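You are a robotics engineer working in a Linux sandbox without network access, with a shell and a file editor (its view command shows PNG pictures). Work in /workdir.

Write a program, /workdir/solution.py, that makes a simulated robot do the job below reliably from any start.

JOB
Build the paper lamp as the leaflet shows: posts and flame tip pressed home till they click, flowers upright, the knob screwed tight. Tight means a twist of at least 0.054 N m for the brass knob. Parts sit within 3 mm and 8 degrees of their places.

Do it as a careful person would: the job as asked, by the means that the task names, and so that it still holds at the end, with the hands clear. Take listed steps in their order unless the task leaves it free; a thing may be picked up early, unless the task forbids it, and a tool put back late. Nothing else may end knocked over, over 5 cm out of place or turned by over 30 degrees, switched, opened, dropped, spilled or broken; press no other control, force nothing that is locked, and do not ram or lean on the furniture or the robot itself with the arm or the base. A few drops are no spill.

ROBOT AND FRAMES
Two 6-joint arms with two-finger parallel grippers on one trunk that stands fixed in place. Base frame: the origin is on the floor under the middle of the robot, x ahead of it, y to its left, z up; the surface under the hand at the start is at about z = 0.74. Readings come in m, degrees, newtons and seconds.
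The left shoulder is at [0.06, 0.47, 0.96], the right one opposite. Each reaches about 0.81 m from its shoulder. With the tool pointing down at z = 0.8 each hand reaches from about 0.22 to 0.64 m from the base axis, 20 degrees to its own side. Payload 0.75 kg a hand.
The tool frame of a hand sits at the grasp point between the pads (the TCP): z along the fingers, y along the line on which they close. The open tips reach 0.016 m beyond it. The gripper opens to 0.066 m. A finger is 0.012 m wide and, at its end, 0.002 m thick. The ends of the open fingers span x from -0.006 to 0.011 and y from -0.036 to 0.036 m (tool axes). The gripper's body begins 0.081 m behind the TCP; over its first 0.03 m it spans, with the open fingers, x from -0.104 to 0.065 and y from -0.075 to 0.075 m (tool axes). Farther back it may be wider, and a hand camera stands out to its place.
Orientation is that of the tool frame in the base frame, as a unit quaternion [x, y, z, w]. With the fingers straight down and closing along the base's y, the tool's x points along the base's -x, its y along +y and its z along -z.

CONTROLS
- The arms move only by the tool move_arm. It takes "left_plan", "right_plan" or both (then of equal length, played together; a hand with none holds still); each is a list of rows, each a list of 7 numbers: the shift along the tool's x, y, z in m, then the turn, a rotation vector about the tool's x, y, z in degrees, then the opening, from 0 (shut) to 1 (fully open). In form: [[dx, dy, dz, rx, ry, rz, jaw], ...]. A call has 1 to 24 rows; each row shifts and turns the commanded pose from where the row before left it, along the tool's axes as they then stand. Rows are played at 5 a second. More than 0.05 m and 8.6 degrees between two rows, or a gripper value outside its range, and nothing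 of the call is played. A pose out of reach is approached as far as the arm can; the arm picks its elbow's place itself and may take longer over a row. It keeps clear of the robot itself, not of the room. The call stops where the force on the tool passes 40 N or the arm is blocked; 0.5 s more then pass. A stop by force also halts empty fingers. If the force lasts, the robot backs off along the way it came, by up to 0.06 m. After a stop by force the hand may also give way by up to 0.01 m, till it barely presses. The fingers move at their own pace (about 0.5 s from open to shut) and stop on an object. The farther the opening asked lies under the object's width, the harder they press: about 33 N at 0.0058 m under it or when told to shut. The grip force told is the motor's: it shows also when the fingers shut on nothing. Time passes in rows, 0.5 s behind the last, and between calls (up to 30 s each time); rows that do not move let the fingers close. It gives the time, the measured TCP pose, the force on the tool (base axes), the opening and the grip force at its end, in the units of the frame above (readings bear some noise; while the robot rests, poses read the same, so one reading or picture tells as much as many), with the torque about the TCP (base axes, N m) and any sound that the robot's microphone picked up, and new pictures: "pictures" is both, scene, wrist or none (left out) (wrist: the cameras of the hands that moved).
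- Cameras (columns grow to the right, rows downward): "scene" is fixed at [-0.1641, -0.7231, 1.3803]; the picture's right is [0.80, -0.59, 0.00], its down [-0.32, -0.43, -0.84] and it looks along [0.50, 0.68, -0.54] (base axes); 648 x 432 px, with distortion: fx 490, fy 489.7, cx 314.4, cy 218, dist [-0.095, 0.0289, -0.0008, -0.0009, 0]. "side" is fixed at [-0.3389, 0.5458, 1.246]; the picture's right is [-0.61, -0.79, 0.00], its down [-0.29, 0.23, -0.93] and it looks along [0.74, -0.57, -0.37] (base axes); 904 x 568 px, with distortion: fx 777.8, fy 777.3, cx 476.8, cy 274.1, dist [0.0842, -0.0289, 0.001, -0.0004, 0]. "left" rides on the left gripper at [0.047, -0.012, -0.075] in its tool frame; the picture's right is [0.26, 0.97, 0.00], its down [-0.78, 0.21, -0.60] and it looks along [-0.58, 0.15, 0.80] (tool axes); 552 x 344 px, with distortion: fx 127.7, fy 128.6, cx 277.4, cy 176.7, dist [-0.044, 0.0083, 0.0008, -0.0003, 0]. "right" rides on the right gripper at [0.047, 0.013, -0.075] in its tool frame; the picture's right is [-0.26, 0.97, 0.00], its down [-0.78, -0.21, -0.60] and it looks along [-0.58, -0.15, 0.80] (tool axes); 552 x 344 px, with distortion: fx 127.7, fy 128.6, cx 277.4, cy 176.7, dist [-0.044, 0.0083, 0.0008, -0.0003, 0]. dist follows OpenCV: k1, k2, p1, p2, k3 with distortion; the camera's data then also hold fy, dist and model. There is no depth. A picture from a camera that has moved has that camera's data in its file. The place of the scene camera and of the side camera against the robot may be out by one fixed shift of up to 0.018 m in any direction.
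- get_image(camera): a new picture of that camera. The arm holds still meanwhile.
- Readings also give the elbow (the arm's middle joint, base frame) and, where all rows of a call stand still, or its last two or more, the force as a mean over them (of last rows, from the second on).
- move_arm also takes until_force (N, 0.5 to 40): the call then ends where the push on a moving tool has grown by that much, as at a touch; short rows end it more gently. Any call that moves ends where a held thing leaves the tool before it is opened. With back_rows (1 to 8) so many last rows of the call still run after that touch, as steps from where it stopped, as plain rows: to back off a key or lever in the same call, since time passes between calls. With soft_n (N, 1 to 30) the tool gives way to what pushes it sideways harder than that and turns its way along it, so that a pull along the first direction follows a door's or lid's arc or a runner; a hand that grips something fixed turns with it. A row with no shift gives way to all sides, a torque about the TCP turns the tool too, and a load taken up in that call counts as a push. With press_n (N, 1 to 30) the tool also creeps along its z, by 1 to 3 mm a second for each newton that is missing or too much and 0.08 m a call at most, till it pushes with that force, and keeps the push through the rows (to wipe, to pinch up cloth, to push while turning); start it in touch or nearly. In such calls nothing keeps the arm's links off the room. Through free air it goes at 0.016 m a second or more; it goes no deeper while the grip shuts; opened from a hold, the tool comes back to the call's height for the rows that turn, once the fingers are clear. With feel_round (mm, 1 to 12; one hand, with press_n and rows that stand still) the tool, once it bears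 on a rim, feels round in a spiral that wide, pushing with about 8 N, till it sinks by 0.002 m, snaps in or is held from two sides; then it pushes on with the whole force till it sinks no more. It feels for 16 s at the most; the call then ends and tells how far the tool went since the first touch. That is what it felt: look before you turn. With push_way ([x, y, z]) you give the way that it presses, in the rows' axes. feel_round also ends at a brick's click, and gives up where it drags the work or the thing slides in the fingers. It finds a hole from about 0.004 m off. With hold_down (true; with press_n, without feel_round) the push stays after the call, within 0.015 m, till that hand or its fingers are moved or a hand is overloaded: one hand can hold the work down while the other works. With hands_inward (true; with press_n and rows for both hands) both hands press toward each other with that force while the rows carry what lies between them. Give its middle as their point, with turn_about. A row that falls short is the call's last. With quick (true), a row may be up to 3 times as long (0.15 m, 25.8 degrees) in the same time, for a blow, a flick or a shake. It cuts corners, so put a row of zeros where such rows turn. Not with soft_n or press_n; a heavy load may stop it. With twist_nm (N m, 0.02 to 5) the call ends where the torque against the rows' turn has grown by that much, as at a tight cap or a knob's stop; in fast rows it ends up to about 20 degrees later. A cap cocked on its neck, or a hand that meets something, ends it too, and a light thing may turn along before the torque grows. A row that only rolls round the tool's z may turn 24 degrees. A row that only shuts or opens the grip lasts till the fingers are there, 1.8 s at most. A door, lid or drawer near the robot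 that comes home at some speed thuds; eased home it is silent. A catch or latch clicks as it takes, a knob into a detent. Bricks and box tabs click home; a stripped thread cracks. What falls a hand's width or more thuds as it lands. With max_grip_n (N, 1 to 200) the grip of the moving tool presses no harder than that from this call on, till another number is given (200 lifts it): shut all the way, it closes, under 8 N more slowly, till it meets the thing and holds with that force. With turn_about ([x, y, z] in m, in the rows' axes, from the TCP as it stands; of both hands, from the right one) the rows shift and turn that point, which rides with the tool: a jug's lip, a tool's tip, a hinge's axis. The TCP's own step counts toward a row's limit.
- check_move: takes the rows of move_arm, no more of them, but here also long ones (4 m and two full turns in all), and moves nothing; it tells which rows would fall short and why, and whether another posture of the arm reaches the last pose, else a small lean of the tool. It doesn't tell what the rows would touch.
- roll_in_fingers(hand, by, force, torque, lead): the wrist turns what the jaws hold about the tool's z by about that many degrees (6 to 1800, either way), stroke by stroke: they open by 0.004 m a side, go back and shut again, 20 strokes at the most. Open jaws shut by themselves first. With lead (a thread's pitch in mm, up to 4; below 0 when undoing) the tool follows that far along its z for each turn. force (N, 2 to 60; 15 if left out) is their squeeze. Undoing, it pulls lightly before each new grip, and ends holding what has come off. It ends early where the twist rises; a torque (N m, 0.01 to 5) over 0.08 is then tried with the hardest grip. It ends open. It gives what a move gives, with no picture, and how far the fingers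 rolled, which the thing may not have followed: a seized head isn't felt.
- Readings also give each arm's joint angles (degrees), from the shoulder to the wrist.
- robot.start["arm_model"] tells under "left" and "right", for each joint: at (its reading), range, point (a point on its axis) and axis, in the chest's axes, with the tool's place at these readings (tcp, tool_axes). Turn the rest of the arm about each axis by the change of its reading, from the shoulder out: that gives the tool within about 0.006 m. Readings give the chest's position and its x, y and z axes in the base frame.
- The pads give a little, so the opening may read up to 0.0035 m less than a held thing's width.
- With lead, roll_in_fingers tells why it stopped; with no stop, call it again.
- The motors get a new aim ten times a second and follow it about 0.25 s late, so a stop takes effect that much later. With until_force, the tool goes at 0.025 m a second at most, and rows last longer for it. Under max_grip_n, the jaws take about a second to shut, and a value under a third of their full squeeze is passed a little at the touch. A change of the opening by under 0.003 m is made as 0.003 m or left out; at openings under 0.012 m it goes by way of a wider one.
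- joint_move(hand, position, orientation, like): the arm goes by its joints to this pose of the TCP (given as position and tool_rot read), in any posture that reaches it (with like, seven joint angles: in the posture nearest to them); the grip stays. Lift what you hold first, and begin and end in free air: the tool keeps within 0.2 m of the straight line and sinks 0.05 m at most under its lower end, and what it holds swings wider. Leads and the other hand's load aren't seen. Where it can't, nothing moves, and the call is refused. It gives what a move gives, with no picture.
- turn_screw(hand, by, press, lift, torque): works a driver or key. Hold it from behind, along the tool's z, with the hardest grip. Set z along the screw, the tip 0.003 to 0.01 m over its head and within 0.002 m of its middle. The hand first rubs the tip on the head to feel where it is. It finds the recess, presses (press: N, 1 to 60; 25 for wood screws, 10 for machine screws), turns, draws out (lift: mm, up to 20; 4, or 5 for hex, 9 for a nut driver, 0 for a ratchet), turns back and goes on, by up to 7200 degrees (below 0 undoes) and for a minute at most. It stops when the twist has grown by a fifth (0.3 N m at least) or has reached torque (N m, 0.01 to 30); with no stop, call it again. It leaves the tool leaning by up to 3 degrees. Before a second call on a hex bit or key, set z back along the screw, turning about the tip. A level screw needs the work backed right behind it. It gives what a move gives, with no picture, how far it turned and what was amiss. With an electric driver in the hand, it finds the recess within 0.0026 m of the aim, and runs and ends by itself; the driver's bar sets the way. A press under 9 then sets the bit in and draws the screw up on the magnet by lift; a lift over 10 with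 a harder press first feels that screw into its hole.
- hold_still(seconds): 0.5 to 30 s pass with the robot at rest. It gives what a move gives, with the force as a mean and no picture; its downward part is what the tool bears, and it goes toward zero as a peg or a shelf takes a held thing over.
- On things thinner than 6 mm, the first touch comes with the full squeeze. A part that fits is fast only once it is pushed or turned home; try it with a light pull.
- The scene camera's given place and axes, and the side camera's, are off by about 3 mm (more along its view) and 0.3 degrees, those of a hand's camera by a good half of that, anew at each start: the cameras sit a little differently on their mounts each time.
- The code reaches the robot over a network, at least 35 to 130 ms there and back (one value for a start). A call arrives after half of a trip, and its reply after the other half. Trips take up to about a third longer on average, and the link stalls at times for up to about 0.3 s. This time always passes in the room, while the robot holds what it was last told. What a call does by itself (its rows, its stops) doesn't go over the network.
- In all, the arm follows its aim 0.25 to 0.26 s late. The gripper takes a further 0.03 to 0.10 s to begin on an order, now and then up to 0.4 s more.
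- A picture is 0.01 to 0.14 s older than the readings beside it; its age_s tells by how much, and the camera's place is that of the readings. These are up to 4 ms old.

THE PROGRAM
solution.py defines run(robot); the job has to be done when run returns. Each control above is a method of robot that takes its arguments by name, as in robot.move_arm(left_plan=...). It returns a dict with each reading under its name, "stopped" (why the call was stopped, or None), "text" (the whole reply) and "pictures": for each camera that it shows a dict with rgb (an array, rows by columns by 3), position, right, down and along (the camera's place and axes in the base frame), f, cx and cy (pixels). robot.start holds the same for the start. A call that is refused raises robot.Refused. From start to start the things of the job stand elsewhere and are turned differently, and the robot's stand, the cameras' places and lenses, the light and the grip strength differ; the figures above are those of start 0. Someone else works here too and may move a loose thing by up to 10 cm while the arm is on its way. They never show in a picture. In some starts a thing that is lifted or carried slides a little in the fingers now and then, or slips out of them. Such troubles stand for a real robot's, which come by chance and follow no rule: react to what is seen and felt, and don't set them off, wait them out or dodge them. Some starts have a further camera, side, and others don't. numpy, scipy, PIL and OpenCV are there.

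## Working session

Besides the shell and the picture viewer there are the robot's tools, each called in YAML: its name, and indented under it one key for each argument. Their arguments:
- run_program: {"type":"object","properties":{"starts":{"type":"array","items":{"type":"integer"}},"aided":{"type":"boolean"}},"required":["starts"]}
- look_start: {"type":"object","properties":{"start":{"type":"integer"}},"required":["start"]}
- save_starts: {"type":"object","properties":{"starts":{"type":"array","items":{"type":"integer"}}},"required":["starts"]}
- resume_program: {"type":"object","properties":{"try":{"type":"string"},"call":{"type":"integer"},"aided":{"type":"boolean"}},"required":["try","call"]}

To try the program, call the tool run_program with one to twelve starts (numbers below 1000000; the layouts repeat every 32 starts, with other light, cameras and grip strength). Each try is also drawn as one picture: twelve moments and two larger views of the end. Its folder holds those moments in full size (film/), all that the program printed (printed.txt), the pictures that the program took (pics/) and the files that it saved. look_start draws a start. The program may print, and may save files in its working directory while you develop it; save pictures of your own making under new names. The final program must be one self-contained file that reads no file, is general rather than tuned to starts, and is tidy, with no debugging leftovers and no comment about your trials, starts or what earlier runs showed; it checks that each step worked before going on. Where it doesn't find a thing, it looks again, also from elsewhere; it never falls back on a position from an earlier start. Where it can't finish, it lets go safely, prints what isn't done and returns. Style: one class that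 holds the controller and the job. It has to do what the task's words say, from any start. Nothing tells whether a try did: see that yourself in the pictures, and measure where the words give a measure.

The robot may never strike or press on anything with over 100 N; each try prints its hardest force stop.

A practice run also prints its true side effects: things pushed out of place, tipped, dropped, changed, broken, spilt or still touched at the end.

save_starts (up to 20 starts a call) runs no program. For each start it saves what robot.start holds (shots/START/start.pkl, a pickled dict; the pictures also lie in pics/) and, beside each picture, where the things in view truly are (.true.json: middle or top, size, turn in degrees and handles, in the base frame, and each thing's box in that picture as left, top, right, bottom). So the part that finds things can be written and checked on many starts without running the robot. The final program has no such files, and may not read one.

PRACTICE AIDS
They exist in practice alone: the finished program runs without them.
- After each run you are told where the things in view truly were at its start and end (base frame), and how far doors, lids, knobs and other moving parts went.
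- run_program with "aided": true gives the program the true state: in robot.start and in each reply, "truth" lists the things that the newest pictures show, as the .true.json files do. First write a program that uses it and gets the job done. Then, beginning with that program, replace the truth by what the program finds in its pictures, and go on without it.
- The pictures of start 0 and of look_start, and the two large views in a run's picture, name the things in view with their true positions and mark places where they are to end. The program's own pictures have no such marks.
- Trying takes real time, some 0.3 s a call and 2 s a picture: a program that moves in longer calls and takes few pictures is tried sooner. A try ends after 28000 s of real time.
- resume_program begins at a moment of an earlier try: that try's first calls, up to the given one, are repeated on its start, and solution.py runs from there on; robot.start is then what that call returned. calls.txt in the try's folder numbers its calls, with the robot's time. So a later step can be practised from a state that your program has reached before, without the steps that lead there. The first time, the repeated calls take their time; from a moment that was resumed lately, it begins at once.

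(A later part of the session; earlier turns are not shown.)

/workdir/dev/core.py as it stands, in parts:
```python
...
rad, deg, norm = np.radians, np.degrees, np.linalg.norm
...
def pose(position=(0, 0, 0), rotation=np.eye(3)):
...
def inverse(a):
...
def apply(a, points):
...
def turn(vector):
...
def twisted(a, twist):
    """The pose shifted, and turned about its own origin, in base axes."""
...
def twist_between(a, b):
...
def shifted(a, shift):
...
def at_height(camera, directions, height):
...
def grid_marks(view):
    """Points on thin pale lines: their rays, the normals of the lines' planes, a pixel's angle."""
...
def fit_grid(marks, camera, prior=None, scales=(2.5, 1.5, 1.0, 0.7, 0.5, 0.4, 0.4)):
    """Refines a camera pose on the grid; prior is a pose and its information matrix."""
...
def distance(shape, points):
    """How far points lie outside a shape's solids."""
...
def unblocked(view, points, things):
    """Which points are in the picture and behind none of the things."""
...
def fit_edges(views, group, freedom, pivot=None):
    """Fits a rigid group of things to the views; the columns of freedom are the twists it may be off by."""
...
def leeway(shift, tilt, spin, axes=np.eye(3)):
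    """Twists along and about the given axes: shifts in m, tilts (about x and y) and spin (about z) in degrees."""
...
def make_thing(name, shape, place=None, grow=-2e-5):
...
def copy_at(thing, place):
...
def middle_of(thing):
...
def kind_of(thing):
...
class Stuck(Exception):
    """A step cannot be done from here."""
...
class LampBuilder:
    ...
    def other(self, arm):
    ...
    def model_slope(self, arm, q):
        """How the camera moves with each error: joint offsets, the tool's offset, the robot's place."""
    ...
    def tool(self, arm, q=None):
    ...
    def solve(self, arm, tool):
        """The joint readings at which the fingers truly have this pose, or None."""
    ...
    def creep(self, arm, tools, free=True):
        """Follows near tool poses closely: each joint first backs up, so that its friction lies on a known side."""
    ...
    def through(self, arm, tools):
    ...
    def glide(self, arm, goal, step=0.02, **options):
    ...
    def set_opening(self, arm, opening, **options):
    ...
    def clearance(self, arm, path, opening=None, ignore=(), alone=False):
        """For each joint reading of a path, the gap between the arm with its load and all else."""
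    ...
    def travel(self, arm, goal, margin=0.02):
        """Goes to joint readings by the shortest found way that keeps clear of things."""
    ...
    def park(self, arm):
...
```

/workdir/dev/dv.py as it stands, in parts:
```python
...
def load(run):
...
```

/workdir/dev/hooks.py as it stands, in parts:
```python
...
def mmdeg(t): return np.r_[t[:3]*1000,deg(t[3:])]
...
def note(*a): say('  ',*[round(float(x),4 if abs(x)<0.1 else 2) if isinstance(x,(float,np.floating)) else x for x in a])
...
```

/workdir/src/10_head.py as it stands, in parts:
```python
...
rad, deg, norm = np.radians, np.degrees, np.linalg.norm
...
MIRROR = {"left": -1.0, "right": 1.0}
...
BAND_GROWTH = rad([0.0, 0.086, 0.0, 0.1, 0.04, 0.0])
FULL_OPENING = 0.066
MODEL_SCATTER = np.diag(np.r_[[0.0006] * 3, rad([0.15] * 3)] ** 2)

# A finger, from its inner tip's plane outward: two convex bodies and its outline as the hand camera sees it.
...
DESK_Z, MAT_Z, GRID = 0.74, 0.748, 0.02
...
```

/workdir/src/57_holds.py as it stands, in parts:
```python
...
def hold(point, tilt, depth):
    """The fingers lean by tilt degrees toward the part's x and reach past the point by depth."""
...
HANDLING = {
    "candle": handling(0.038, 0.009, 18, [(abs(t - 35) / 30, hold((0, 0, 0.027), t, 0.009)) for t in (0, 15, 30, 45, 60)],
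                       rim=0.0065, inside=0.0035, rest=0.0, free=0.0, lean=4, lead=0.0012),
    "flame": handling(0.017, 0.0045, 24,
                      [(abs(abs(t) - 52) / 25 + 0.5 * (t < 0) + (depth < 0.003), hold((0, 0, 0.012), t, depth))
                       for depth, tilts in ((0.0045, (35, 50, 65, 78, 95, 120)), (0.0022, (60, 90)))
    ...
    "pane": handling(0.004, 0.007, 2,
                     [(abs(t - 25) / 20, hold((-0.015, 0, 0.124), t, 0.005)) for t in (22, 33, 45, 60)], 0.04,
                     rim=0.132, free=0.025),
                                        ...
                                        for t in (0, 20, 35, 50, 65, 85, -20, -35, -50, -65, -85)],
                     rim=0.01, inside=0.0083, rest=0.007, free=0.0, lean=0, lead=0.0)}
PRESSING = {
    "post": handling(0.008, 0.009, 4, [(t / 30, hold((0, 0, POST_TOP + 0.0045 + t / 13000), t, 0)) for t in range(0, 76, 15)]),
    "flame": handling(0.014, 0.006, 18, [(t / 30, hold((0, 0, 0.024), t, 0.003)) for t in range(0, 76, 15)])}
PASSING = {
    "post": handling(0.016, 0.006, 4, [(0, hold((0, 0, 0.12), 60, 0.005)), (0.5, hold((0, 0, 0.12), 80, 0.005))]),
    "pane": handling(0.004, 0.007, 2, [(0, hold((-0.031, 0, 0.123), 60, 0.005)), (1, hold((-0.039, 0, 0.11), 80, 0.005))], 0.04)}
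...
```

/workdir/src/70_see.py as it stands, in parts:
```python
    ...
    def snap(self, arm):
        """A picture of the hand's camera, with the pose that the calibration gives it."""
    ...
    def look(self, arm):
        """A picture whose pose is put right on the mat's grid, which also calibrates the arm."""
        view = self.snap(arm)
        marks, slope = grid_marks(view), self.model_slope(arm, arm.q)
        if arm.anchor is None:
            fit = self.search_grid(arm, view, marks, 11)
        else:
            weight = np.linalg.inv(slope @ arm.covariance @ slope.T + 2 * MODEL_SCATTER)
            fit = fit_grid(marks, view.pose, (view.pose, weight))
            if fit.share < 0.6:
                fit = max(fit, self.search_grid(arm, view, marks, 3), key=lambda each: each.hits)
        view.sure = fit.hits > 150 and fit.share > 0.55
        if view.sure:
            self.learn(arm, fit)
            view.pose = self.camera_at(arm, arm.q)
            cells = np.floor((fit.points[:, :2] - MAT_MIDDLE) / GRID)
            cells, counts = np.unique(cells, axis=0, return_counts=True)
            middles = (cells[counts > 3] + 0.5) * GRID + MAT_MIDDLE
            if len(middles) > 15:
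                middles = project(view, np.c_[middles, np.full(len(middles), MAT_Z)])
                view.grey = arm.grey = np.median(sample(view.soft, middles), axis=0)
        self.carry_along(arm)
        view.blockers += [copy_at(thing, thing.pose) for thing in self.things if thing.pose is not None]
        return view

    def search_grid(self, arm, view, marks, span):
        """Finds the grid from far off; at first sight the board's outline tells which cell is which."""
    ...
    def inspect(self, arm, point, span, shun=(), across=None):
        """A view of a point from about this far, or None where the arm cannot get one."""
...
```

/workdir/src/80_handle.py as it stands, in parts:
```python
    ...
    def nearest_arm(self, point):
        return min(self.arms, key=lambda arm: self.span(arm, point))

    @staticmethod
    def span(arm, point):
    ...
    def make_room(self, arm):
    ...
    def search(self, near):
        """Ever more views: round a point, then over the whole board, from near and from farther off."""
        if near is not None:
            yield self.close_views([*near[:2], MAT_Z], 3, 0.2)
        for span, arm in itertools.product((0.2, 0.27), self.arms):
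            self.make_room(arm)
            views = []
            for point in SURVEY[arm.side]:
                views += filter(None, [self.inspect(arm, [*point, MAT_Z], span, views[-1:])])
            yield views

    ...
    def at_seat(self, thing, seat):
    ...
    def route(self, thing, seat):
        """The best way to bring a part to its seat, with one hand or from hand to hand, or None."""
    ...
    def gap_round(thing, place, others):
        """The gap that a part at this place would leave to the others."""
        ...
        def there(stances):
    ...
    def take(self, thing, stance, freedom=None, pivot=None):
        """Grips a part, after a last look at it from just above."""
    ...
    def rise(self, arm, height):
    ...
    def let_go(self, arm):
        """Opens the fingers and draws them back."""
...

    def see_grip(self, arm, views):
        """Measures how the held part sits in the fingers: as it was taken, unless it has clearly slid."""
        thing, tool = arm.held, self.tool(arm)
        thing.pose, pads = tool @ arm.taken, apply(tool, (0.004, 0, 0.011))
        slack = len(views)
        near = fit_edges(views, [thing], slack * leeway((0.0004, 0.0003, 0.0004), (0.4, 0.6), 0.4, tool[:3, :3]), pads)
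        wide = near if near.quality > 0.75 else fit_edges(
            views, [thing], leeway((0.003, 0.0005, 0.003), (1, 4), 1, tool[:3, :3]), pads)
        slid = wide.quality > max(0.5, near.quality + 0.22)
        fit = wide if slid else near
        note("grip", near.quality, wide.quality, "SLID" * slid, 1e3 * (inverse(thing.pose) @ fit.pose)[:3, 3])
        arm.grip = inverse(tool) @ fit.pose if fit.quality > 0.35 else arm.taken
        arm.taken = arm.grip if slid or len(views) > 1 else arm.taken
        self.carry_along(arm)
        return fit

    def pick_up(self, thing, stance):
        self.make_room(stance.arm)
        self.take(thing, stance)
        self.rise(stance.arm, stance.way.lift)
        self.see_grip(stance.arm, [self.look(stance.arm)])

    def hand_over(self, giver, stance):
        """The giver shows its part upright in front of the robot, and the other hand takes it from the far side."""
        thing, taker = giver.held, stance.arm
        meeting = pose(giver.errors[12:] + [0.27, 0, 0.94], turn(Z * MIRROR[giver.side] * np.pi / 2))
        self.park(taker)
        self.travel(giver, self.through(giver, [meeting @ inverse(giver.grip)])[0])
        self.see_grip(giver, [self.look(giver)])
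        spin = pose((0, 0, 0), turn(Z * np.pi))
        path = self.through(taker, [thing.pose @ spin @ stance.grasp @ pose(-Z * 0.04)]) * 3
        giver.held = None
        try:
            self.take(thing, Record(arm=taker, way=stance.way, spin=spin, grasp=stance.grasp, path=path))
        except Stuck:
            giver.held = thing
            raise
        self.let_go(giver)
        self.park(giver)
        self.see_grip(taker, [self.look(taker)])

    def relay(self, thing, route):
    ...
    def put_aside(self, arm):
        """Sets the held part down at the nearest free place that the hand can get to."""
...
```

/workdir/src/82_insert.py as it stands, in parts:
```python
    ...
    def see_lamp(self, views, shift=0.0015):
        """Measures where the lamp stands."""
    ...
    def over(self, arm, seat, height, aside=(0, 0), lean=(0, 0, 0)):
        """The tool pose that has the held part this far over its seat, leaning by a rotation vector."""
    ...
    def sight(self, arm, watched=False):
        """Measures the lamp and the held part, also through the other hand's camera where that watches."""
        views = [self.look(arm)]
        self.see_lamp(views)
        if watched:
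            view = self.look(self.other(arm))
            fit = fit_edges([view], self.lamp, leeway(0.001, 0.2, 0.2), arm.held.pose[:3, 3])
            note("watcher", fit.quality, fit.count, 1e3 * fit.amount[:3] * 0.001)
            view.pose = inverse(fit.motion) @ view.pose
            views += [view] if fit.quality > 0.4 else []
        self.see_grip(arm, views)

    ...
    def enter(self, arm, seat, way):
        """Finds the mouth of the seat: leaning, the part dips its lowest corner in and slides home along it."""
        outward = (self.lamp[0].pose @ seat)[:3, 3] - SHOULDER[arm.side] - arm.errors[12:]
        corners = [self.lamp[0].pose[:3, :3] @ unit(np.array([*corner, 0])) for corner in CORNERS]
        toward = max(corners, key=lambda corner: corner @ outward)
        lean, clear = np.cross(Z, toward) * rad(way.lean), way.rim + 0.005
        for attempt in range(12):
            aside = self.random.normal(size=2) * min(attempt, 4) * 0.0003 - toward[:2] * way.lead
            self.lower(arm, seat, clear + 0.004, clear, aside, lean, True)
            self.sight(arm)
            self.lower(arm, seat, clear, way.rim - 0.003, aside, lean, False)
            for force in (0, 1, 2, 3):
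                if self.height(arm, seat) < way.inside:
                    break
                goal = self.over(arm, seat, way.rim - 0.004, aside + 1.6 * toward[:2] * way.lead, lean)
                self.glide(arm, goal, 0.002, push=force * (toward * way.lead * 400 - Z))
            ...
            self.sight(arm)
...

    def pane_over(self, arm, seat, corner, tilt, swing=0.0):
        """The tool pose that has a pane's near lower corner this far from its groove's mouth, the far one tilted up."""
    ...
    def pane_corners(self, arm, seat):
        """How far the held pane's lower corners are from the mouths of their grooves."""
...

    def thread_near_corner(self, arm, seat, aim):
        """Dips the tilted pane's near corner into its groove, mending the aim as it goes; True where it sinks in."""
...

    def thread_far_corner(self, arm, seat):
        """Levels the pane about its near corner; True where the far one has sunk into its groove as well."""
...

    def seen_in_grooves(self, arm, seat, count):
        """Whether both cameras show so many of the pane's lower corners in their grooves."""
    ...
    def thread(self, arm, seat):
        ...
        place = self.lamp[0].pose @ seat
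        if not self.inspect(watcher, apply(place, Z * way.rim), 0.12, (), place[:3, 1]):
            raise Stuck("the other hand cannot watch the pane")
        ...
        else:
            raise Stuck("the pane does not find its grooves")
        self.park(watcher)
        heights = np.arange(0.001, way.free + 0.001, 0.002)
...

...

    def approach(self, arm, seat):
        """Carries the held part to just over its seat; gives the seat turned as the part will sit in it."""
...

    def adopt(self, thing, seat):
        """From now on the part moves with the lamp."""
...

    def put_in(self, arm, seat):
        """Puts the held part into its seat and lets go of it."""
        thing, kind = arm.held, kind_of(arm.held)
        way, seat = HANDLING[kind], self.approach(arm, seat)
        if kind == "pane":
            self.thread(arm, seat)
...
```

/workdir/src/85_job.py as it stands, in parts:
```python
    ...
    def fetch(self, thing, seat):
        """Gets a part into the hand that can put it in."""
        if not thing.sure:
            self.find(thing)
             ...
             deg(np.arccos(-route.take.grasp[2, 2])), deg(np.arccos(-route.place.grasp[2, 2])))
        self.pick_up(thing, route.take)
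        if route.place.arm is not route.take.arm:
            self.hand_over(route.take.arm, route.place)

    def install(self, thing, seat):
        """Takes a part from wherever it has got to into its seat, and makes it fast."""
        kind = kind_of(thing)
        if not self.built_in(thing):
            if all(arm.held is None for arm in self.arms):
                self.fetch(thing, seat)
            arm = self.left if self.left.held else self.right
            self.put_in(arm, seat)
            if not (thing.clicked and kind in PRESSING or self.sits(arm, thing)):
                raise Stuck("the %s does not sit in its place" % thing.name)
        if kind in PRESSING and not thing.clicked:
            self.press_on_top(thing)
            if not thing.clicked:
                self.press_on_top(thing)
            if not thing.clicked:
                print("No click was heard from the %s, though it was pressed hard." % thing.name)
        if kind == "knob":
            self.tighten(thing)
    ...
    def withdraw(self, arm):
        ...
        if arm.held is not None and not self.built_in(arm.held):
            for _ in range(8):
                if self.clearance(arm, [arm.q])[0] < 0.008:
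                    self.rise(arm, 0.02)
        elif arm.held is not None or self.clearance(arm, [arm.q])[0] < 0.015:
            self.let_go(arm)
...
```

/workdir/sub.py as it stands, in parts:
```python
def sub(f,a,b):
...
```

```bash
cd /workdir && cat > dev/t_sw.py <<'E'
from dv import *
def swung(view,thing,tool):
    pads=apply(tool,(0.004,0,0.011)); out=[]
    for swing in (0,7,-7,14,-14,21,-21,28,-28,35,-35,42,-42):
        guess=twisted(pose(pads),np.r_[0,0,0,tool[:3,1]*rad(swing)])@pose(-pads)@thing.pose
        out.append((swing,fit_edges([view],[copy_at(thing,guess)],leeway((0.003,0,0.003),(0,3),0,tool[:3,:3]),pads)))
    return out
for run in sys.argv[1:]:
    V=load(run); n=0
    for h,w in zip(V,V[1:]):
        if h.held and h.held.startswith('pane') and w.side!=h.side and w.held is None and w.call==h.call+1:
            n+=1
            if n%3!=1: continue
            th=[b for b in h.blockers if b.name==h.held][0]; lamp=[b for b in w.blockers if b.name in h.lamp]
            f=fit_edges([w],lamp,leeway(0.001,0.2,0.2),th.pose[:3,3]); w.pose=inverse(f.motion)@w.pose
            out=swung(w,th,h.tool); s=sorted(out,key=lambda e:-e[1].quality*np.sqrt(e[1].count))
            def d(f): t=twist_between(np.eye(4),inverse(th.pose)@f.pose); return '%.2f/%d (%.1f %.1f %.1f)'%(f.quality,f.count,t[0]*1e3,t[2]*1e3,deg(t[4]))
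            print(run,w.n,'0:',d(out[0][1]),'| best',*[d(e[1]) for e in s[:4]])
E
cd dev && time python3 t_sw.py 029_start17 029_start1 029_start0 | cut -c1-200
```

```text
029_start17 68 0: 0.77/229 (-0.6 -0.0 0.1) | best 0.82/247 (-1.1 -0.4 0.4) 0.77/229 (-0.6 -0.0 0.1) 0.72/223 (-0.5 -1.6 0.1) 0.72/222 (-0.5 -1.6 0.1)
029_start17 74 0: 0.97/277 (0.1 -0.0 -0.0) | best 0.97/278 (0.2 -0.0 -0.1) 0.97/278 (0.2 -0.0 -0.0) 0.97/278 (0.1 -0.0 0.0) 0.97/277 (0.1 -0.0 -0.0)
029_start17 86 0: 0.91/261 (0.6 0.2 0.4) | best 0.91/263 (0.5 0.2 0.4) 0.91/262 (0.6 0.2 0.4) 0.91/261 (0.6 0.2 0.4) 0.91/260 (0.7 0.2 0.4)
029_start17 92 0: 0.99/297 (0.3 0.2 0.0) | best 0.99/297 (0.2 0.2 0.0) 0.99/297 (0.3 0.2 0.0) 0.99/296 (0.3 0.2 -0.0) 0.99/296 (0.3 0.2 0.0)
029_start17 100 0: 0.98/283 (-1.2 -1.3 0.6) | best 0.98/284 (-1.3 -1.3 0.7) 0.98/284 (-1.2 -1.3 0.7) 0.98/283 (-1.2 -1.3 0.6) 0.97/282 (-1.1 -1.3 0.6)
029_start17 115 0: 0.73/181 (0.4 -1.9 0.1) | best 0.73/181 (0.4 -1.9 0.1) 0.69/176 (0.3 -3.3 0.1) 0.69/174 (0.5 -3.4 -0.0) 0.67/170 (0.6 -3.4 -0.1)
029_start17 127 0: 0.97/278 (-11.0 -4.8 5.5) | best 0.98/281 (-11.1 -4.7 5.6) 0.97/280 (-11.1 -4.7 5.5) 0.97/278 (-11.0 -4.8 5.5) 0.95/267 (-10.6 -4.9 5.3)
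029_start17 133 0: 0.38/116 (0.6 6.1 1.3) | best 0.83/196 (-91.0 28.5 43.2) 0.82/196 (-91.1 28.6 43.3) 0.43/106 (22.6 10.9 -9.9) 0.37/123 (-57.0 4.8 24.6)
029_start17 139 0: 0.37/101 (-7.5 -0.5 1.5) | best 0.71/122 (-90.9 31.6 42.7) 0.42/92 (16.6 -2.7 -5.6) 0.46/77 (29.7 6.6 -13.2) 0.35/113 (-67.2 10.1 31.3)
029_start17 145 0: 0.38/119 (-2.9 7.3 1.6) | best 0.69/160 (-96.7 28.1 42.4) 0.39/125 (-63.4 9.0 26.7) 0.38/119 (-2.9 7.3 1.6) 0.36/130 (-18.4 -5.8 7.8)
029_start17 153 0: 0.39/107 (-3.7 -3.5 -0.6) | best 0.48/157 (-14.5 -7.5 4.4) 0.54/81 (-95.5 30.9 42.2) 0.45/99 (16.8 -4.1 -5.7) 0.41/111 (-2.9 -3.4 -1.0)
029_start17 159 0: 0.42/129 (-5.1 7.8 1.7) | best 0.69/148 (-93.9 34.1 42.0) 0.42/129 (-5.1 7.8 1.7) 0.41/131 (-67.6 19.6 30.6) 0.38/135 (-17.4 0.7 7.2)
029_start17 165 0: 0.31/92 (-9.9 -2.7 2.7) | best 0.42/72 (23.8 3.7 -9.5) 0.35/94 (-1.0 -5.1 -1.4) 0.31/97 (-53.7 8.8 21.3) 0.31/92 (-9.9 -2.7 2.7)
029_start17 171 0: 0.44/137 (-9.0 7.3 3.1) | best 0.50/119 (-82.4 17.5 32.5) 0.51/112 (-95.6 23.2 39.1) 0.44/137 (-9.0 7.3 3.1) 0.42/132 (-9.0 7.3 3.2)
029_start17 179 0: 0.38/119 (-12.7 -9.5 3.3) | best 0.38/119 (-12.7 -9.5 3.3) 0.33/112 (-16.6 -8.7 5.1) 0.30/112 (-34.2 -4.3 13.3) 0.37/64 (20.7 3.6 -8.7)
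029_start17 187 0: 0.32/105 (-18.1 -0.9 5.6) | best 0.39/120 (-73.1 1.4 28.5) 0.39/83 (19.8 -1.3 -7.7) 0.32/120 (-33.3 -1.8 12.3) 0.38/82 (19.7 -1.1 -7.8)
029_start17 193 0: 0.42/132 (-12.7 9.2 2.5) | best 0.58/135 (-98.0 28.3 40.7) 0.51/158 (-12.1 0.9 6.6) 0.45/145 (-72.6 12.6 27.7) 0.42/132 (-12.7 9.2 2.5)
029_start17 201 0: 0.46/143 (-8.9 -3.0 2.7) | best 0.46/143 (-8.9 -3.0 2.7) 0.43/132 (-73.9 11.6 29.8) 0.42/132 (-72.3 9.6 28.5) 0.43/128 (-4.1 -3.9 0.9)
029_start17 207 0: 0.48/137 (-5.1 3.3 1.3) | best 0.58/138 (-96.3 26.0 39.9) 0.48/137 (-5.1 3.3 1.3) 0.43/134 (-9.8 3.9 3.0) 0.34/123 (-65.5 7.6 24.5)
029_start17 215 0: 0.43/141 (-16.9 -8.1 4.7) | best 0.45/149 (-17.1 -8.1 4.8) 0.43/141 (-16.9 -8.1 4.7) 0.50/89 (20.2 5.4 -10.2) 0.49/86 (20.0 5.4 -10.0)
029_start1 65 0: 0.76/175 (-4.0 -0.4 1.1) | best 0.76/177 (-4.1 -0.4 1.2) 0.76/175 (-3.9 -0.5 1.1) 0.76/175 (-4.0 -0.4 1.1) 0.75/174 (-3.9 -0.5 1.0)
029_start1 80 0: 1.00/263 (0.4 0.4 -0.0) | best 1.00/266 (0.6 0.4 -0.2) 1.00/263 (0.4 0.4 -0.0) 1.00/263 (0.3 0.5 0.0) 1.00/263 (0.2 0.5 0.1)
029_start1 86 0: 0.98/315 (-0.5 0.4 0.2) | best 0.98/317 (-0.5 0.4 0.3) 0.98/316 (-0.4 0.4 0.2) 0.98/315 (-0.5 0.4 0.2) 0.42/135 (11.1 -0.1 -5.1)
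029_start1 101 0: 0.89/279 (-0.3 1.1 0.1) | best 0.93/292 (-0.4 1.0 0.2) 0.92/287 (-0.2 1.0 0.1) 0.89/279 (-0.3 1.1 0.1) 0.42/130 (11.2 -0.6 -5.7)
029_start1 116 0: 0.82/246 (-0.5 1.1 0.3) | best 0.82/246 (-0.4 1.1 0.3) 0.82/246 (-0.5 1.1 0.3) 0.82/246 (-0.5 1.1 0.3) 0.47/137 (5.2 -0.1 -2.5)
029_start0 58 0: 0.80/231 (0.4 -0.6 0.3) | best 0.80/232 (0.4 -0.6 0.3) 0.80/231 (0.4 -0.6 0.3) 0.79/230 (0.4 -0.7 0.3) 0.75/217 (0.9 -0.9 0.0)
029_start0 70 0: 0.58/210 (-17.1 -3.8 7.4) | best 0.74/278 (-17.9 -9.5 7.4) 0.74/278 (-17.9 -9.5 7.4) 0.58/210 (-17.1 -3.8 7.4) 0.45/174 (-21.7 -9.6 9.4)
029_start0 76 0: 0.97/300 (-0.5 -1.1 0.2) | best 0.97/300 (-0.5 -1.1 0.2) 0.97/300 (-0.5 -1.2 0.2) 0.97/300 (-0.5 -1.2 0.2) 0.95/292 (-0.6 -1.2 0.2)
029_start0 88 0: 0.99/293 (-1.2 0.0 0.9) | best 0.99/293 (-1.2 0.0 0.9) 0.99/292 (-1.2 0.0 0.9) 0.99/292 (-1.2 0.0 1.0) 0.99/292 (-1.1 0.0 0.9)
029_start0 103 0: 0.66/157 (2.2 -5.4 -1.0) | best 0.71/170 (1.0 -5.2 -0.2) 0.66/157 (2.2 -5.4 -1.0) 0.62/148 (3.7 -6.0 -1.9) 0.36/72 (18.7 -1.2 -9.6)
029_start0 109 0: 0.34/99 (-9.7 -7.3 3.6) | best 0.86/390 (-33.5 -4.1 15.4) 0.86/389 (-33.6 -4.2 15.4) 0.85/386 (-33.5 -4.0 15.4) 0.85/386 (-33.5 -4.0 15.4)
029_start0 117 0: 0.19/74 (-18.7 -3.2 4.3) | best 0.90/223 (-77.2 14.1 35.7) 0.89/222 (-77.0 14.0 35.6) 0.89/221 (-77.3 14.2 35.8) 0.54/145 (-73.2 10.3 33.0)
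029_start0 123 0: 0.36/106 (6.2 -4.7 -1.7) | best 0.72/204 (-105.7 29.1 50.0) 0.40/121 (1.9 -6.3 -0.8) 0.37/123 (-17.7 -4.0 7.1) 0.36/106 (6.2 -4.7 -1.7)
029_start0 131 0: 0.32/79 (-2.0 -3.6 0.2) | best 0.32/79 (-2.0 -3.6 0.2) 0.31/72 (30.7 -3.9 -11.6) 0.28/74 (14.2 -7.2 -7.8) 0.27/73 (-81.7 10.8 33.7)
029_start0 139 0: 0.33/74 (1.8 -3.3 2.8) | best 0.33/74 (1.8 -3.3 2.8) 0.31/76 (0.7 -3.7 -1.4) 0.34/60 (49.9 13.2 -23.9) 0.30/71 (27.2 -5.1 -9.9)
029_start0 145 0: 0.41/120 (-0.0 -7.5 0.4) | best 0.41/120 (-0.0 -7.5 0.4) 0.35/126 (-29.7 -5.6 12.3) 0.33/124 (-31.3 -5.3 12.9) 0.32/92 (4.8 5.7 -2.7)
029_start0 151 0: 0.32/80 (-4.8 -3.5 2.2) | best 0.32/80 (-4.8 -3.5 2.2) 0.32/69 (33.7 -5.0 -12.4) 0.28/68 (5.1 -5.0 -2.6) 0.25/84 (-23.8 1.0 9.9)
029_start0 157 0: 0.44/126 (5.5 -7.3 -0.4) | best 0.44/126 (5.5 -7.3 -0.4) 0.41/117 (6.0 -7.5 -1.0) 0.35/126 (-29.0 -5.9 12.7) 0.34/123 (-27.5 -5.8 10.6)
029_start0 163 0: 0.44/130 (-0.3 -7.6 0.3) | best 0.44/131 (-0.1 -7.8 -0.0) 0.44/130 (-0.3 -7.6 0.3) 0.33/120 (-28.0 -6.3 10.4) 0.30/111 (-29.1 -5.8 11.3)
029_start0 171 0: 0.36/105 (2.4 -8.1 -0.6) | best 0.42/138 (-20.5 -5.6 8.2) 0.42/126 (2.4 -8.7 -0.9) 0.36/105 (2.4 -8.1 -0.6) 0.27/112 (-32.9 -1.5 13.0)
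029_start0 179 0: 0.43/127 (2.8 -9.0 0.2) | best 0.44/128 (2.8 -9.4 -0.3) 0.43/127 (2.8 -9.0 0.2) 0.39/136 (-20.6 -6.4 7.6) 0.25/108 (-31.7 -3.9 11.4)
029_start0 185 0: 0.62/169 (4.4 -1.8 0.6) | best 0.62/169 (4.4 -1.8 0.6) 0.61/164 (4.3 -1.9 0.9) 0.60/163 (4.5 -1.8 0.2) 0.40/125 (-17.9 0.3 6.2)
real	0m38.825s
user	0m56.702s
sys	0m2.427s
```

```bash
cd /workdir && cat sub.py && cp -r src old/src_ctx8 && python3 - <<'E'
from sub import sub
# --- grid
sub('70_see.py','''        view = self.snap(arm)
        marks, slope = grid_marks(view), self.model_slope(arm, arm.q)
        if arm.anchor is None:
            fit = self.search_grid(arm, view, marks, 11)
        else:
            weight = np.linalg.inv(slope @ arm.covariance @ slope.T + 2 * MODEL_SCATTER)
            fit = fit_grid(marks, view.pose, (view.pose, weight))
            if fit.share < 0.6:
                fit = max(fit, self.search_grid(arm, view, marks, 3), key=lambda each: each.hits)
        view.sure = fit.hits > 150 and fit.share > 0.55
''','''        view = self.snap(arm)
        marks, slope = grid_marks(view), self.model_slope(arm, arm.q)
        if arm.anchor is None:
            fit = self.search_grid(arm, view, marks, 11)
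        else:
            cover = [make_thing(thing.name, thing.shape, thing.pose, 0.002) for thing in self.things if thing.pose is not None]
            bare = unblocked(view, at_height(view.pose, marks.ray, MAT_Z + 0.0025), view.blockers + cover)
            marks = Record(**{key: column[bare] for key, column in vars(marks).items()})
            weight = np.linalg.inv(slope @ arm.covariance @ slope.T + 2 * MODEL_SCATTER)
            fit = fit_grid(marks, view.pose, (view.pose, weight))
            if fit.share < 0.65:
                far = self.search_grid(arm, view, marks, 3)
                fit = far if far.share > 0.7 and far.hits > 1.3 * fit.hits + 150 else fit
        view.sure = fit.hits > 100 and fit.share > 0.6
''')
sub('80_handle.py','''        return min(self.arms, key=lambda arm: self.span(arm, point))
''','''        return min(self.arms, key=lambda arm: self.span(arm, point) + (arm.held is not None))
''')
sub('80_handle.py','''        for span, arm in itertools.product((0.2, 0.27), self.arms):''','''        for span, arm in itertools.product((0.2, 0.27), [arm for arm in self.arms if arm.held is None]):''')
# --- slides
sub('10_head.py','''FULL_OPENING = 0.066
''','''FULL_OPENING = 0.066
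PADS = np.array([0.004, 0.0, 0.011])  # where the fingers bear on a part, in the tool frame
''')
sub('80_handle.py','''        thing.pose, pads = tool @ arm.taken, apply(tool, (0.004, 0, 0.011))
''','''        thing.pose, pads = tool @ arm.taken, apply(tool, PADS)
''')
sub('80_handle.py','''    def see_grip(self, arm, views):
''','''    def see_slide(self, arm, view):
        """Measures how far the held part has slid and swung between the pads, in a view of the other hand's camera."""
        tool, fits = self.tool(arm), []
        pads, freedom = apply(tool, PADS), leeway((0.003, 0, 0.003), (0, 3), 0, tool[:3, :3])
        for swing in (0, 10, -10, 20, -20, 30, -30, 40, -40):
            guess = tool @ pose(PADS, turn(Y * rad(swing))) @ pose(-PADS) @ arm.taken
            fits.append(fit_edges([view], [copy_at(arm.held, guess)], freedom, pads))
            if fits[-1].quality > 0.8:
                break
        best = max(fits, key=lambda fit: fit.quality * fit.count)
        note("slide", best.quality, best.count, mmdeg(twist_between(np.eye(4), inverse(tool @ arm.taken) @ best.pose))[[0, 2, 4]])
        if best.quality > 0.55:
            arm.taken = inverse(tool) @ best.pose

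    def see_grip(self, arm, views):
''')
sub('80_handle.py','''    def pick_up(self, thing, stance):
        self.make_room(stance.arm)
        self.take(thing, stance)
        self.rise(stance.arm, stance.way.lift)
        self.see_grip(stance.arm, [self.look(stance.arm)])

    def hand_over(self, giver, stance):
        """The giver shows its part upright in front of the robot, and the other hand takes it from the far side."""
        thing, taker = giver.held, stance.arm
        meeting = pose(giver.errors[12:] + [0.27, 0, 0.94], turn(Z * MIRROR[giver.side] * np.pi / 2))
        self.park(taker)
        self.travel(giver, self.through(giver, [meeting @ inverse(giver.grip)])[0])
        self.see_grip(giver, [self.look(giver)])
        spin = pose((0, 0, 0), turn(Z * np.pi))
        path = self.through(taker, [thing.pose @ spin @ stance.grasp @ pose(-Z * 0.04)]) * 3
        giver.held = None
        try:
            self.take(thing, Record(arm=taker, way=stance.way, spin=spin, grasp=stance.grasp, path=path))
        except Stuck:
            giver.held = thing
            raise
        self.let_go(giver)
        self.park(giver)
        self.see_grip(taker, [self.look(taker)])
''','''    def lift_clear(self, arm):
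        for _ in range(8):
            if self.clearance(arm, [arm.q])[0] < 0.008:
                self.rise(arm, 0.02)

    def pick_up(self, thing, stance):
        self.make_room(stance.arm)
        self.take(thing, stance)
        self.rise(stance.arm, stance.way.lift)
        if self.gap_round(thing, thing.pose, self.lamp) < 0.003:
            self.lift_clear(stance.arm)
        self.see_grip(stance.arm, [self.look(stance.arm)])

    def show(self, giver):
        """Holds a part upright in front of the robot, where the other hand's camera sees how it sits in the fingers."""
        thing, taker = giver.held, self.other(giver)
        meeting = pose(giver.errors[12:] + [0.27, 0, 0.94], turn(Z * MIRROR[giver.side] * np.pi / 2))
        self.park(taker)
        self.travel(giver, self.through(giver, [meeting @ inverse(giver.grip)])[0])
        views = [self.look(giver)]
        self.set_opening(taker, FULL_OPENING)
        views += filter(None, [self.inspect(taker, apply(thing.pose, Z * 0.09), 0.15, (), thing.pose[:3, 1])])
        if len(views) > 1:
            self.see_slide(giver, views[1])
        self.see_grip(giver, views)

    def hand_over(self, giver, choices):
        """The other hand takes the part from the far side, with the first of these ways and holds that has room."""
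        thing, taker, spin = giver.held, self.other(giver), pose((0, 0, 0), turn(Z * np.pi))
        self.show(giver)
        stances = []
        for way, grasp in choices:
            path = [self.solve(taker, thing.pose @ spin @ grasp @ pose(-Z * back)) for back in (0, 0.02, 0.04)]
            giver.held = None
            if all(q is not None for q in path) and self.clearance(taker, path, way.opening, [thing]).min() > 0.002:
                stances.append(Record(arm=taker, way=way, spin=spin, grasp=grasp, path=path))
        try:
            self.take(thing, self.best(stances, thing), leeway((0.0007, 0.003, 0.0007), (1, 0.3), 2, thing.pose[:3, :3]),
                      apply(self.tool(giver), PADS))
        except Stuck:
            giver.held = thing
            raise
        self.let_go(giver)
        self.park(giver)
        self.see_grip(taker, [self.look(taker)])
''')
sub('82_insert.py','''            view.pose = inverse(fit.motion) @ view.pose
            views += [view] if fit.quality > 0.4 else []
''','''            view.pose = inverse(fit.motion) @ view.pose if fit.quality > 0.4 else view.pose
            self.see_slide(arm, view)
            views.append(view)
''')
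sub('82_insert.py','''        toward = max(corners, key=lambda corner: corner @ outward)
''','''        toward = max(corners, key=lambda corner: corner @ outward - sum(
            self.solve(arm, self.over(arm, seat, height, lean=np.cross(Z, corner) * rad(way.lean + 2))) is None
            for height in (0, way.rim + 0.012)))
''')
s=open('src/82_insert.py').read()
a=s.index('    def thread_near_corner'); b=s.index('    def thread_far_corner')
s=s[:a]+'''    def hover(self, arm, seat):
        """Holds the tilted pane over its near groove; True where the cameras then show it there."""
        self.creep(arm, [self.pane_over(arm, seat, Z * height, 5) for height in np.linspace(0.021, 0.015, 4)])
        self.sight(arm, True)
        return norm(self.pane_corners(arm, seat)[0] - Z * 0.015) < 0.004

    def thread_near_corner(self, arm, seat, aim, spread):
        """Dips the tilted pane's near corner into its groove, and mends the aim; True where it sinks in."""
        wanted = np.array([0.0006, self.random.normal() * spread, 0.0])
        heights = np.linspace(0.013, -0.003, 8)
        self.creep(arm, [self.pane_over(arm, seat, wanted + aim + Z * height, 5) for height in heights], False)
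        near = self.pane_corners(arm, seat)[0]
        note("near", 1e3 * near, 1e3 * wanted[1], 1e3 * aim)
        aim[:2] = np.clip(aim - 0.3 * (near - wanted), -0.0012, 0.0012)[:2]
        return near[2] < -0.0012

'''+s[b:]
a=s.index('        if not self.inspect(watcher, apply(place'); b=s.index('        else:\n            raise Stuck("the pane does not find its grooves")')
s=s[:a]+'''        self.set_opening(watcher, FULL_OPENING)
        if not self.inspect(watcher, apply(place, Z * (way.rim + 0.01)), 0.12, (), place[:3, 1]):
            raise Stuck("the other hand cannot watch the pane")
        self.sight(arm, True)
        aim = np.zeros(3)
        for attempt in range(20):
            if (self.hover(arm, seat) and self.thread_near_corner(arm, seat, aim, min(attempt, 4) * 0.00015)
                    and self.seen_in_grooves(arm, seat, 1)
                    and self.thread_far_corner(arm, seat) and self.seen_in_grooves(arm, seat, 2)):
                break
            self.glide(arm, shifted(self.tool(arm), Z * (0.021 - self.pane_corners(arm, seat)[:, 2].min())), 0.005, free=False)
'''+s[b:]
a=s.index('    def approach'); b=s.index('    def adopt')
s=s[:a]+'''    def held_stance(self, arm, seat):
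        """The stance in which an arm can put its part in as it holds it, or None."""
        way = HANDLING[kind_of(arm.held)]
        place, grasp = shifted(self.lamp[0].pose @ seat, Z * way.free), inverse(arm.grip)
        if arm.way is not way or distance(arm.held.shape, apply(grasp, PADS)) > 0.002:
            return None
        return self.stance(arm, arm.held, way, place, grasp, way.rim + 0.02 - way.free)

    def sits(self, arm, thing):
        """Looks at the part last put in, from several sides; False, and the part loose again, where it is not in its place."""
        views, spin = [self.look(arm)], 2 * (len(HANDLING[kind_of(thing)].spins) < 5)
        self.lamp.pop()
        for _ in range(3):
            top = apply(self.lamp[0].pose @ thing.seat, Z * thing.shape.high[2])
            views += filter(None, [self.inspect(arm, top, 0.13, views, thing.pose[:3, 1])])
            self.see_lamp(views[-2:])
            thing.pose = self.lamp[0].pose @ thing.seat
            fit = fit_edges(views[-2:], [thing], leeway((0.001, 0.001, 0.004), 2, spin), middle_of(thing))
            off = twist_between(thing.pose, fit.pose)
            note("misfit", thing.name, fit.quality, fit.count, 1e3 * off[:3], deg(off[3:]), fit.sigma)
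            if fit.quality > 0.5 and norm(off[:2]) < 0.003 and off[2] < 0.0028 and norm(off[3:]) < rad(6):
                self.lamp.append(thing)
                return True
        thing.pose, thing.sure = fit.pose, fit.quality > 0.6
        return False

'''+s[b:]
s=s.replace('''    def put_in(self, arm, seat):
        """Puts the held part into its seat and lets go of it."""
        thing, kind = arm.held, kind_of(arm.held)
        way, seat = HANDLING[kind], self.approach(arm, seat)
''','''    def put_in(self, stance, seat):
        """Puts the held part into its seat and lets go of it."""
        arm, way, seat = stance.arm, stance.way, seat @ stance.spin
        thing, kind = arm.held, kind_of(arm.held)
        self.make_room(arm)
        self.travel(arm, stance.path[0])
        self.sight(arm)
''')
open('src/82_insert.py','w').write(s)
sub('85_job.py','''        """Gets a part into the hand that can put it in."""
        if not thing.sure:''','''        """Picks a part up, after moving it to a handier place where that is needed."""
        if not thing.sure:''')
sub('85_job.py','''        self.pick_up(thing, route.take)
        if route.place.arm is not route.take.arm:
            self.hand_over(route.take.arm, route.place)
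''','''        self.pick_up(thing, route.take)

    def get_ready(self, thing, seat):
        """Gets a part into a hand that can put it in; gives that hand's stance at the seat."""
        kind = kind_of(thing)
        for _ in range(5):
            arm = self.left if self.left.held is thing else self.right
            if arm.held is None:
                self.fetch(thing, seat)
                continue
            stance = self.held_stance(arm, seat)
            if stance:
                return stance
            if kind in PASSING:
                stances = self.at_seat(thing, seat)
                holds = [(each.way, each.grasp) for each in stances if each.arm is not arm and each.cost < stances[0].cost + 2]
                self.hand_over(arm, holds + [(PASSING[kind], grasp) for _, grasp in PASSING[kind].holds])
            else:
                self.put_aside(arm)
        raise Stuck("the %s cannot be held so that it goes in" % thing.name)
''')
sub('85_job.py','''            if all(arm.held is None for arm in self.arms):
                self.fetch(thing, seat)
            arm = self.left if self.left.held else self.right
            self.put_in(arm, seat)
            if not (thing.clicked and kind in PRESSING or self.sits(arm, thing)):''','''            stance = self.get_ready(thing, seat)
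            self.put_in(stance, seat)
            if not (thing.clicked and kind in PRESSING or self.sits(stance.arm, thing)):''')
sub('85_job.py','''            for _ in range(8):
                if self.clearance(arm, [arm.q])[0] < 0.008:
                    self.rise(arm, 0.02)
''','''            self.lift_clear(arm)
''')
sub('57_holds.py','hold((-0.015, 0, 0.124), t, 0.005)','hold((-0.015, 0, 0.118), t, 0.005)')
sub('57_holds.py','''rim=0.01, inside=0.0083, rest=0.007, free=0.0, lean=0, lead=0.0)}''','''rim=0.01, inside=0.0083, rest=0.007, free=0.0, lean=0, lead=0.0006)}''')
E
cat dev/t_fl2.py | head -40; grep -n "def relay" -A40 src/80_handle.py | head -5
```

```text
def sub(f,a,b):
    f='/workdir/'+f if not f.startswith('/') else f
    s=open(f).read(); assert s.count(a)==1,(f,a,s.count(a)); open(f,'w').write(s.replace(a,b))
from syn import *
T=pickle.load(open('truths.pkl','rb'))
def scene(s):
    t=T[s]; bx,by=t['lamp base'][0]['centre'][:2]; j=synth(bx,by); o=np.array([bx,by,0])
    P=lambda n:np.array(t[n][0]['centre'])-o
    j.named('lid')[0].pose=resting(LID,turn(Z*rad(t['lattice lid'][0]['yaw'])),P('lattice lid')[:2])
    j.named('knob')[0].pose=resting(KNOB,np.eye(3),P('brass knob')[:2])
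    mount(j,j.named('candle')[0],SEATS['candle'][0])
    return j,P
def tl(s): return int(round(deg(np.arctan2(-s.grasp[2,0],-s.grasp[2,2]))))
if __name__=='__main__':
  for s in map(int,sys.argv[1:]):
    j,P=scene(s); f=j.named('flame')[0]; f.pose=pose(P('flame tip')); places=j.at_seat(f,SEATS['flame'][0]); out=[]; t0=time.time()
    for a in range(0,360,45):
        f.pose=resting(FLAME,turn(Z*rad(a))@turn(Y*rad(85))@turn(Z*np.random.rand()*6),P('flame tip')[:2])
        takes=j.at_rest(f); r=j.pair(takes,places)
        out.append('%s%4d:%.1f'%(r.take.arm.side[0],tl(r.take),r.cost) if r else '(%2d takes)'%len(takes))
    print('%2d'%s,(P('flame tip')[:2]*1e3).astype(int),*out,'%.1fs'%((time.time()-t0)/8),flush=True)
257:    def relay(self, thing, route):
258-        """Moves a part to another place on the mat."""
259-        note("relay", thing.name, 1e3 * route.goal[:3, 3], route.cost, route.onward)
260-        self.pick_up(thing, route.take)
261-        self.put_down(route.take.arm, route.goal @ route.place.spin)Traceback (most recent call last):
  File "<stdin>", line 3, in <module>
  File "/workdir/sub.py", line 3, in sub
    s=open(f).read(); assert s.count(a)==1,(f,a,s.count(a)); open(f,'w').write(s.replace(a,b))
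      ~~~~^^^
FileNotFoundError: [Errno 2] No such file or directory: '/workdir/70_see.py'
```

```bash
cd /tmp/bash_jobs.$UID && ls -t | head -3; for d in $(ls -t | head -3); do ls -la $d; done
```

```text
1285bb801a10
total 20
drwx------ 2 agent agent 4096 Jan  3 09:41 .
drwx------ 3 agent agent 4096 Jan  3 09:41 ..
-rw-r--r-- 1 agent agent    5 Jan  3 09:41 pid
-rw-r--r-- 1 agent agent    0 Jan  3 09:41 stderr
-rw-r--r-- 1 agent agent   13 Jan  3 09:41 stdout
-rw-r--r-- 1 agent agent  312 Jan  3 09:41 waiter
```

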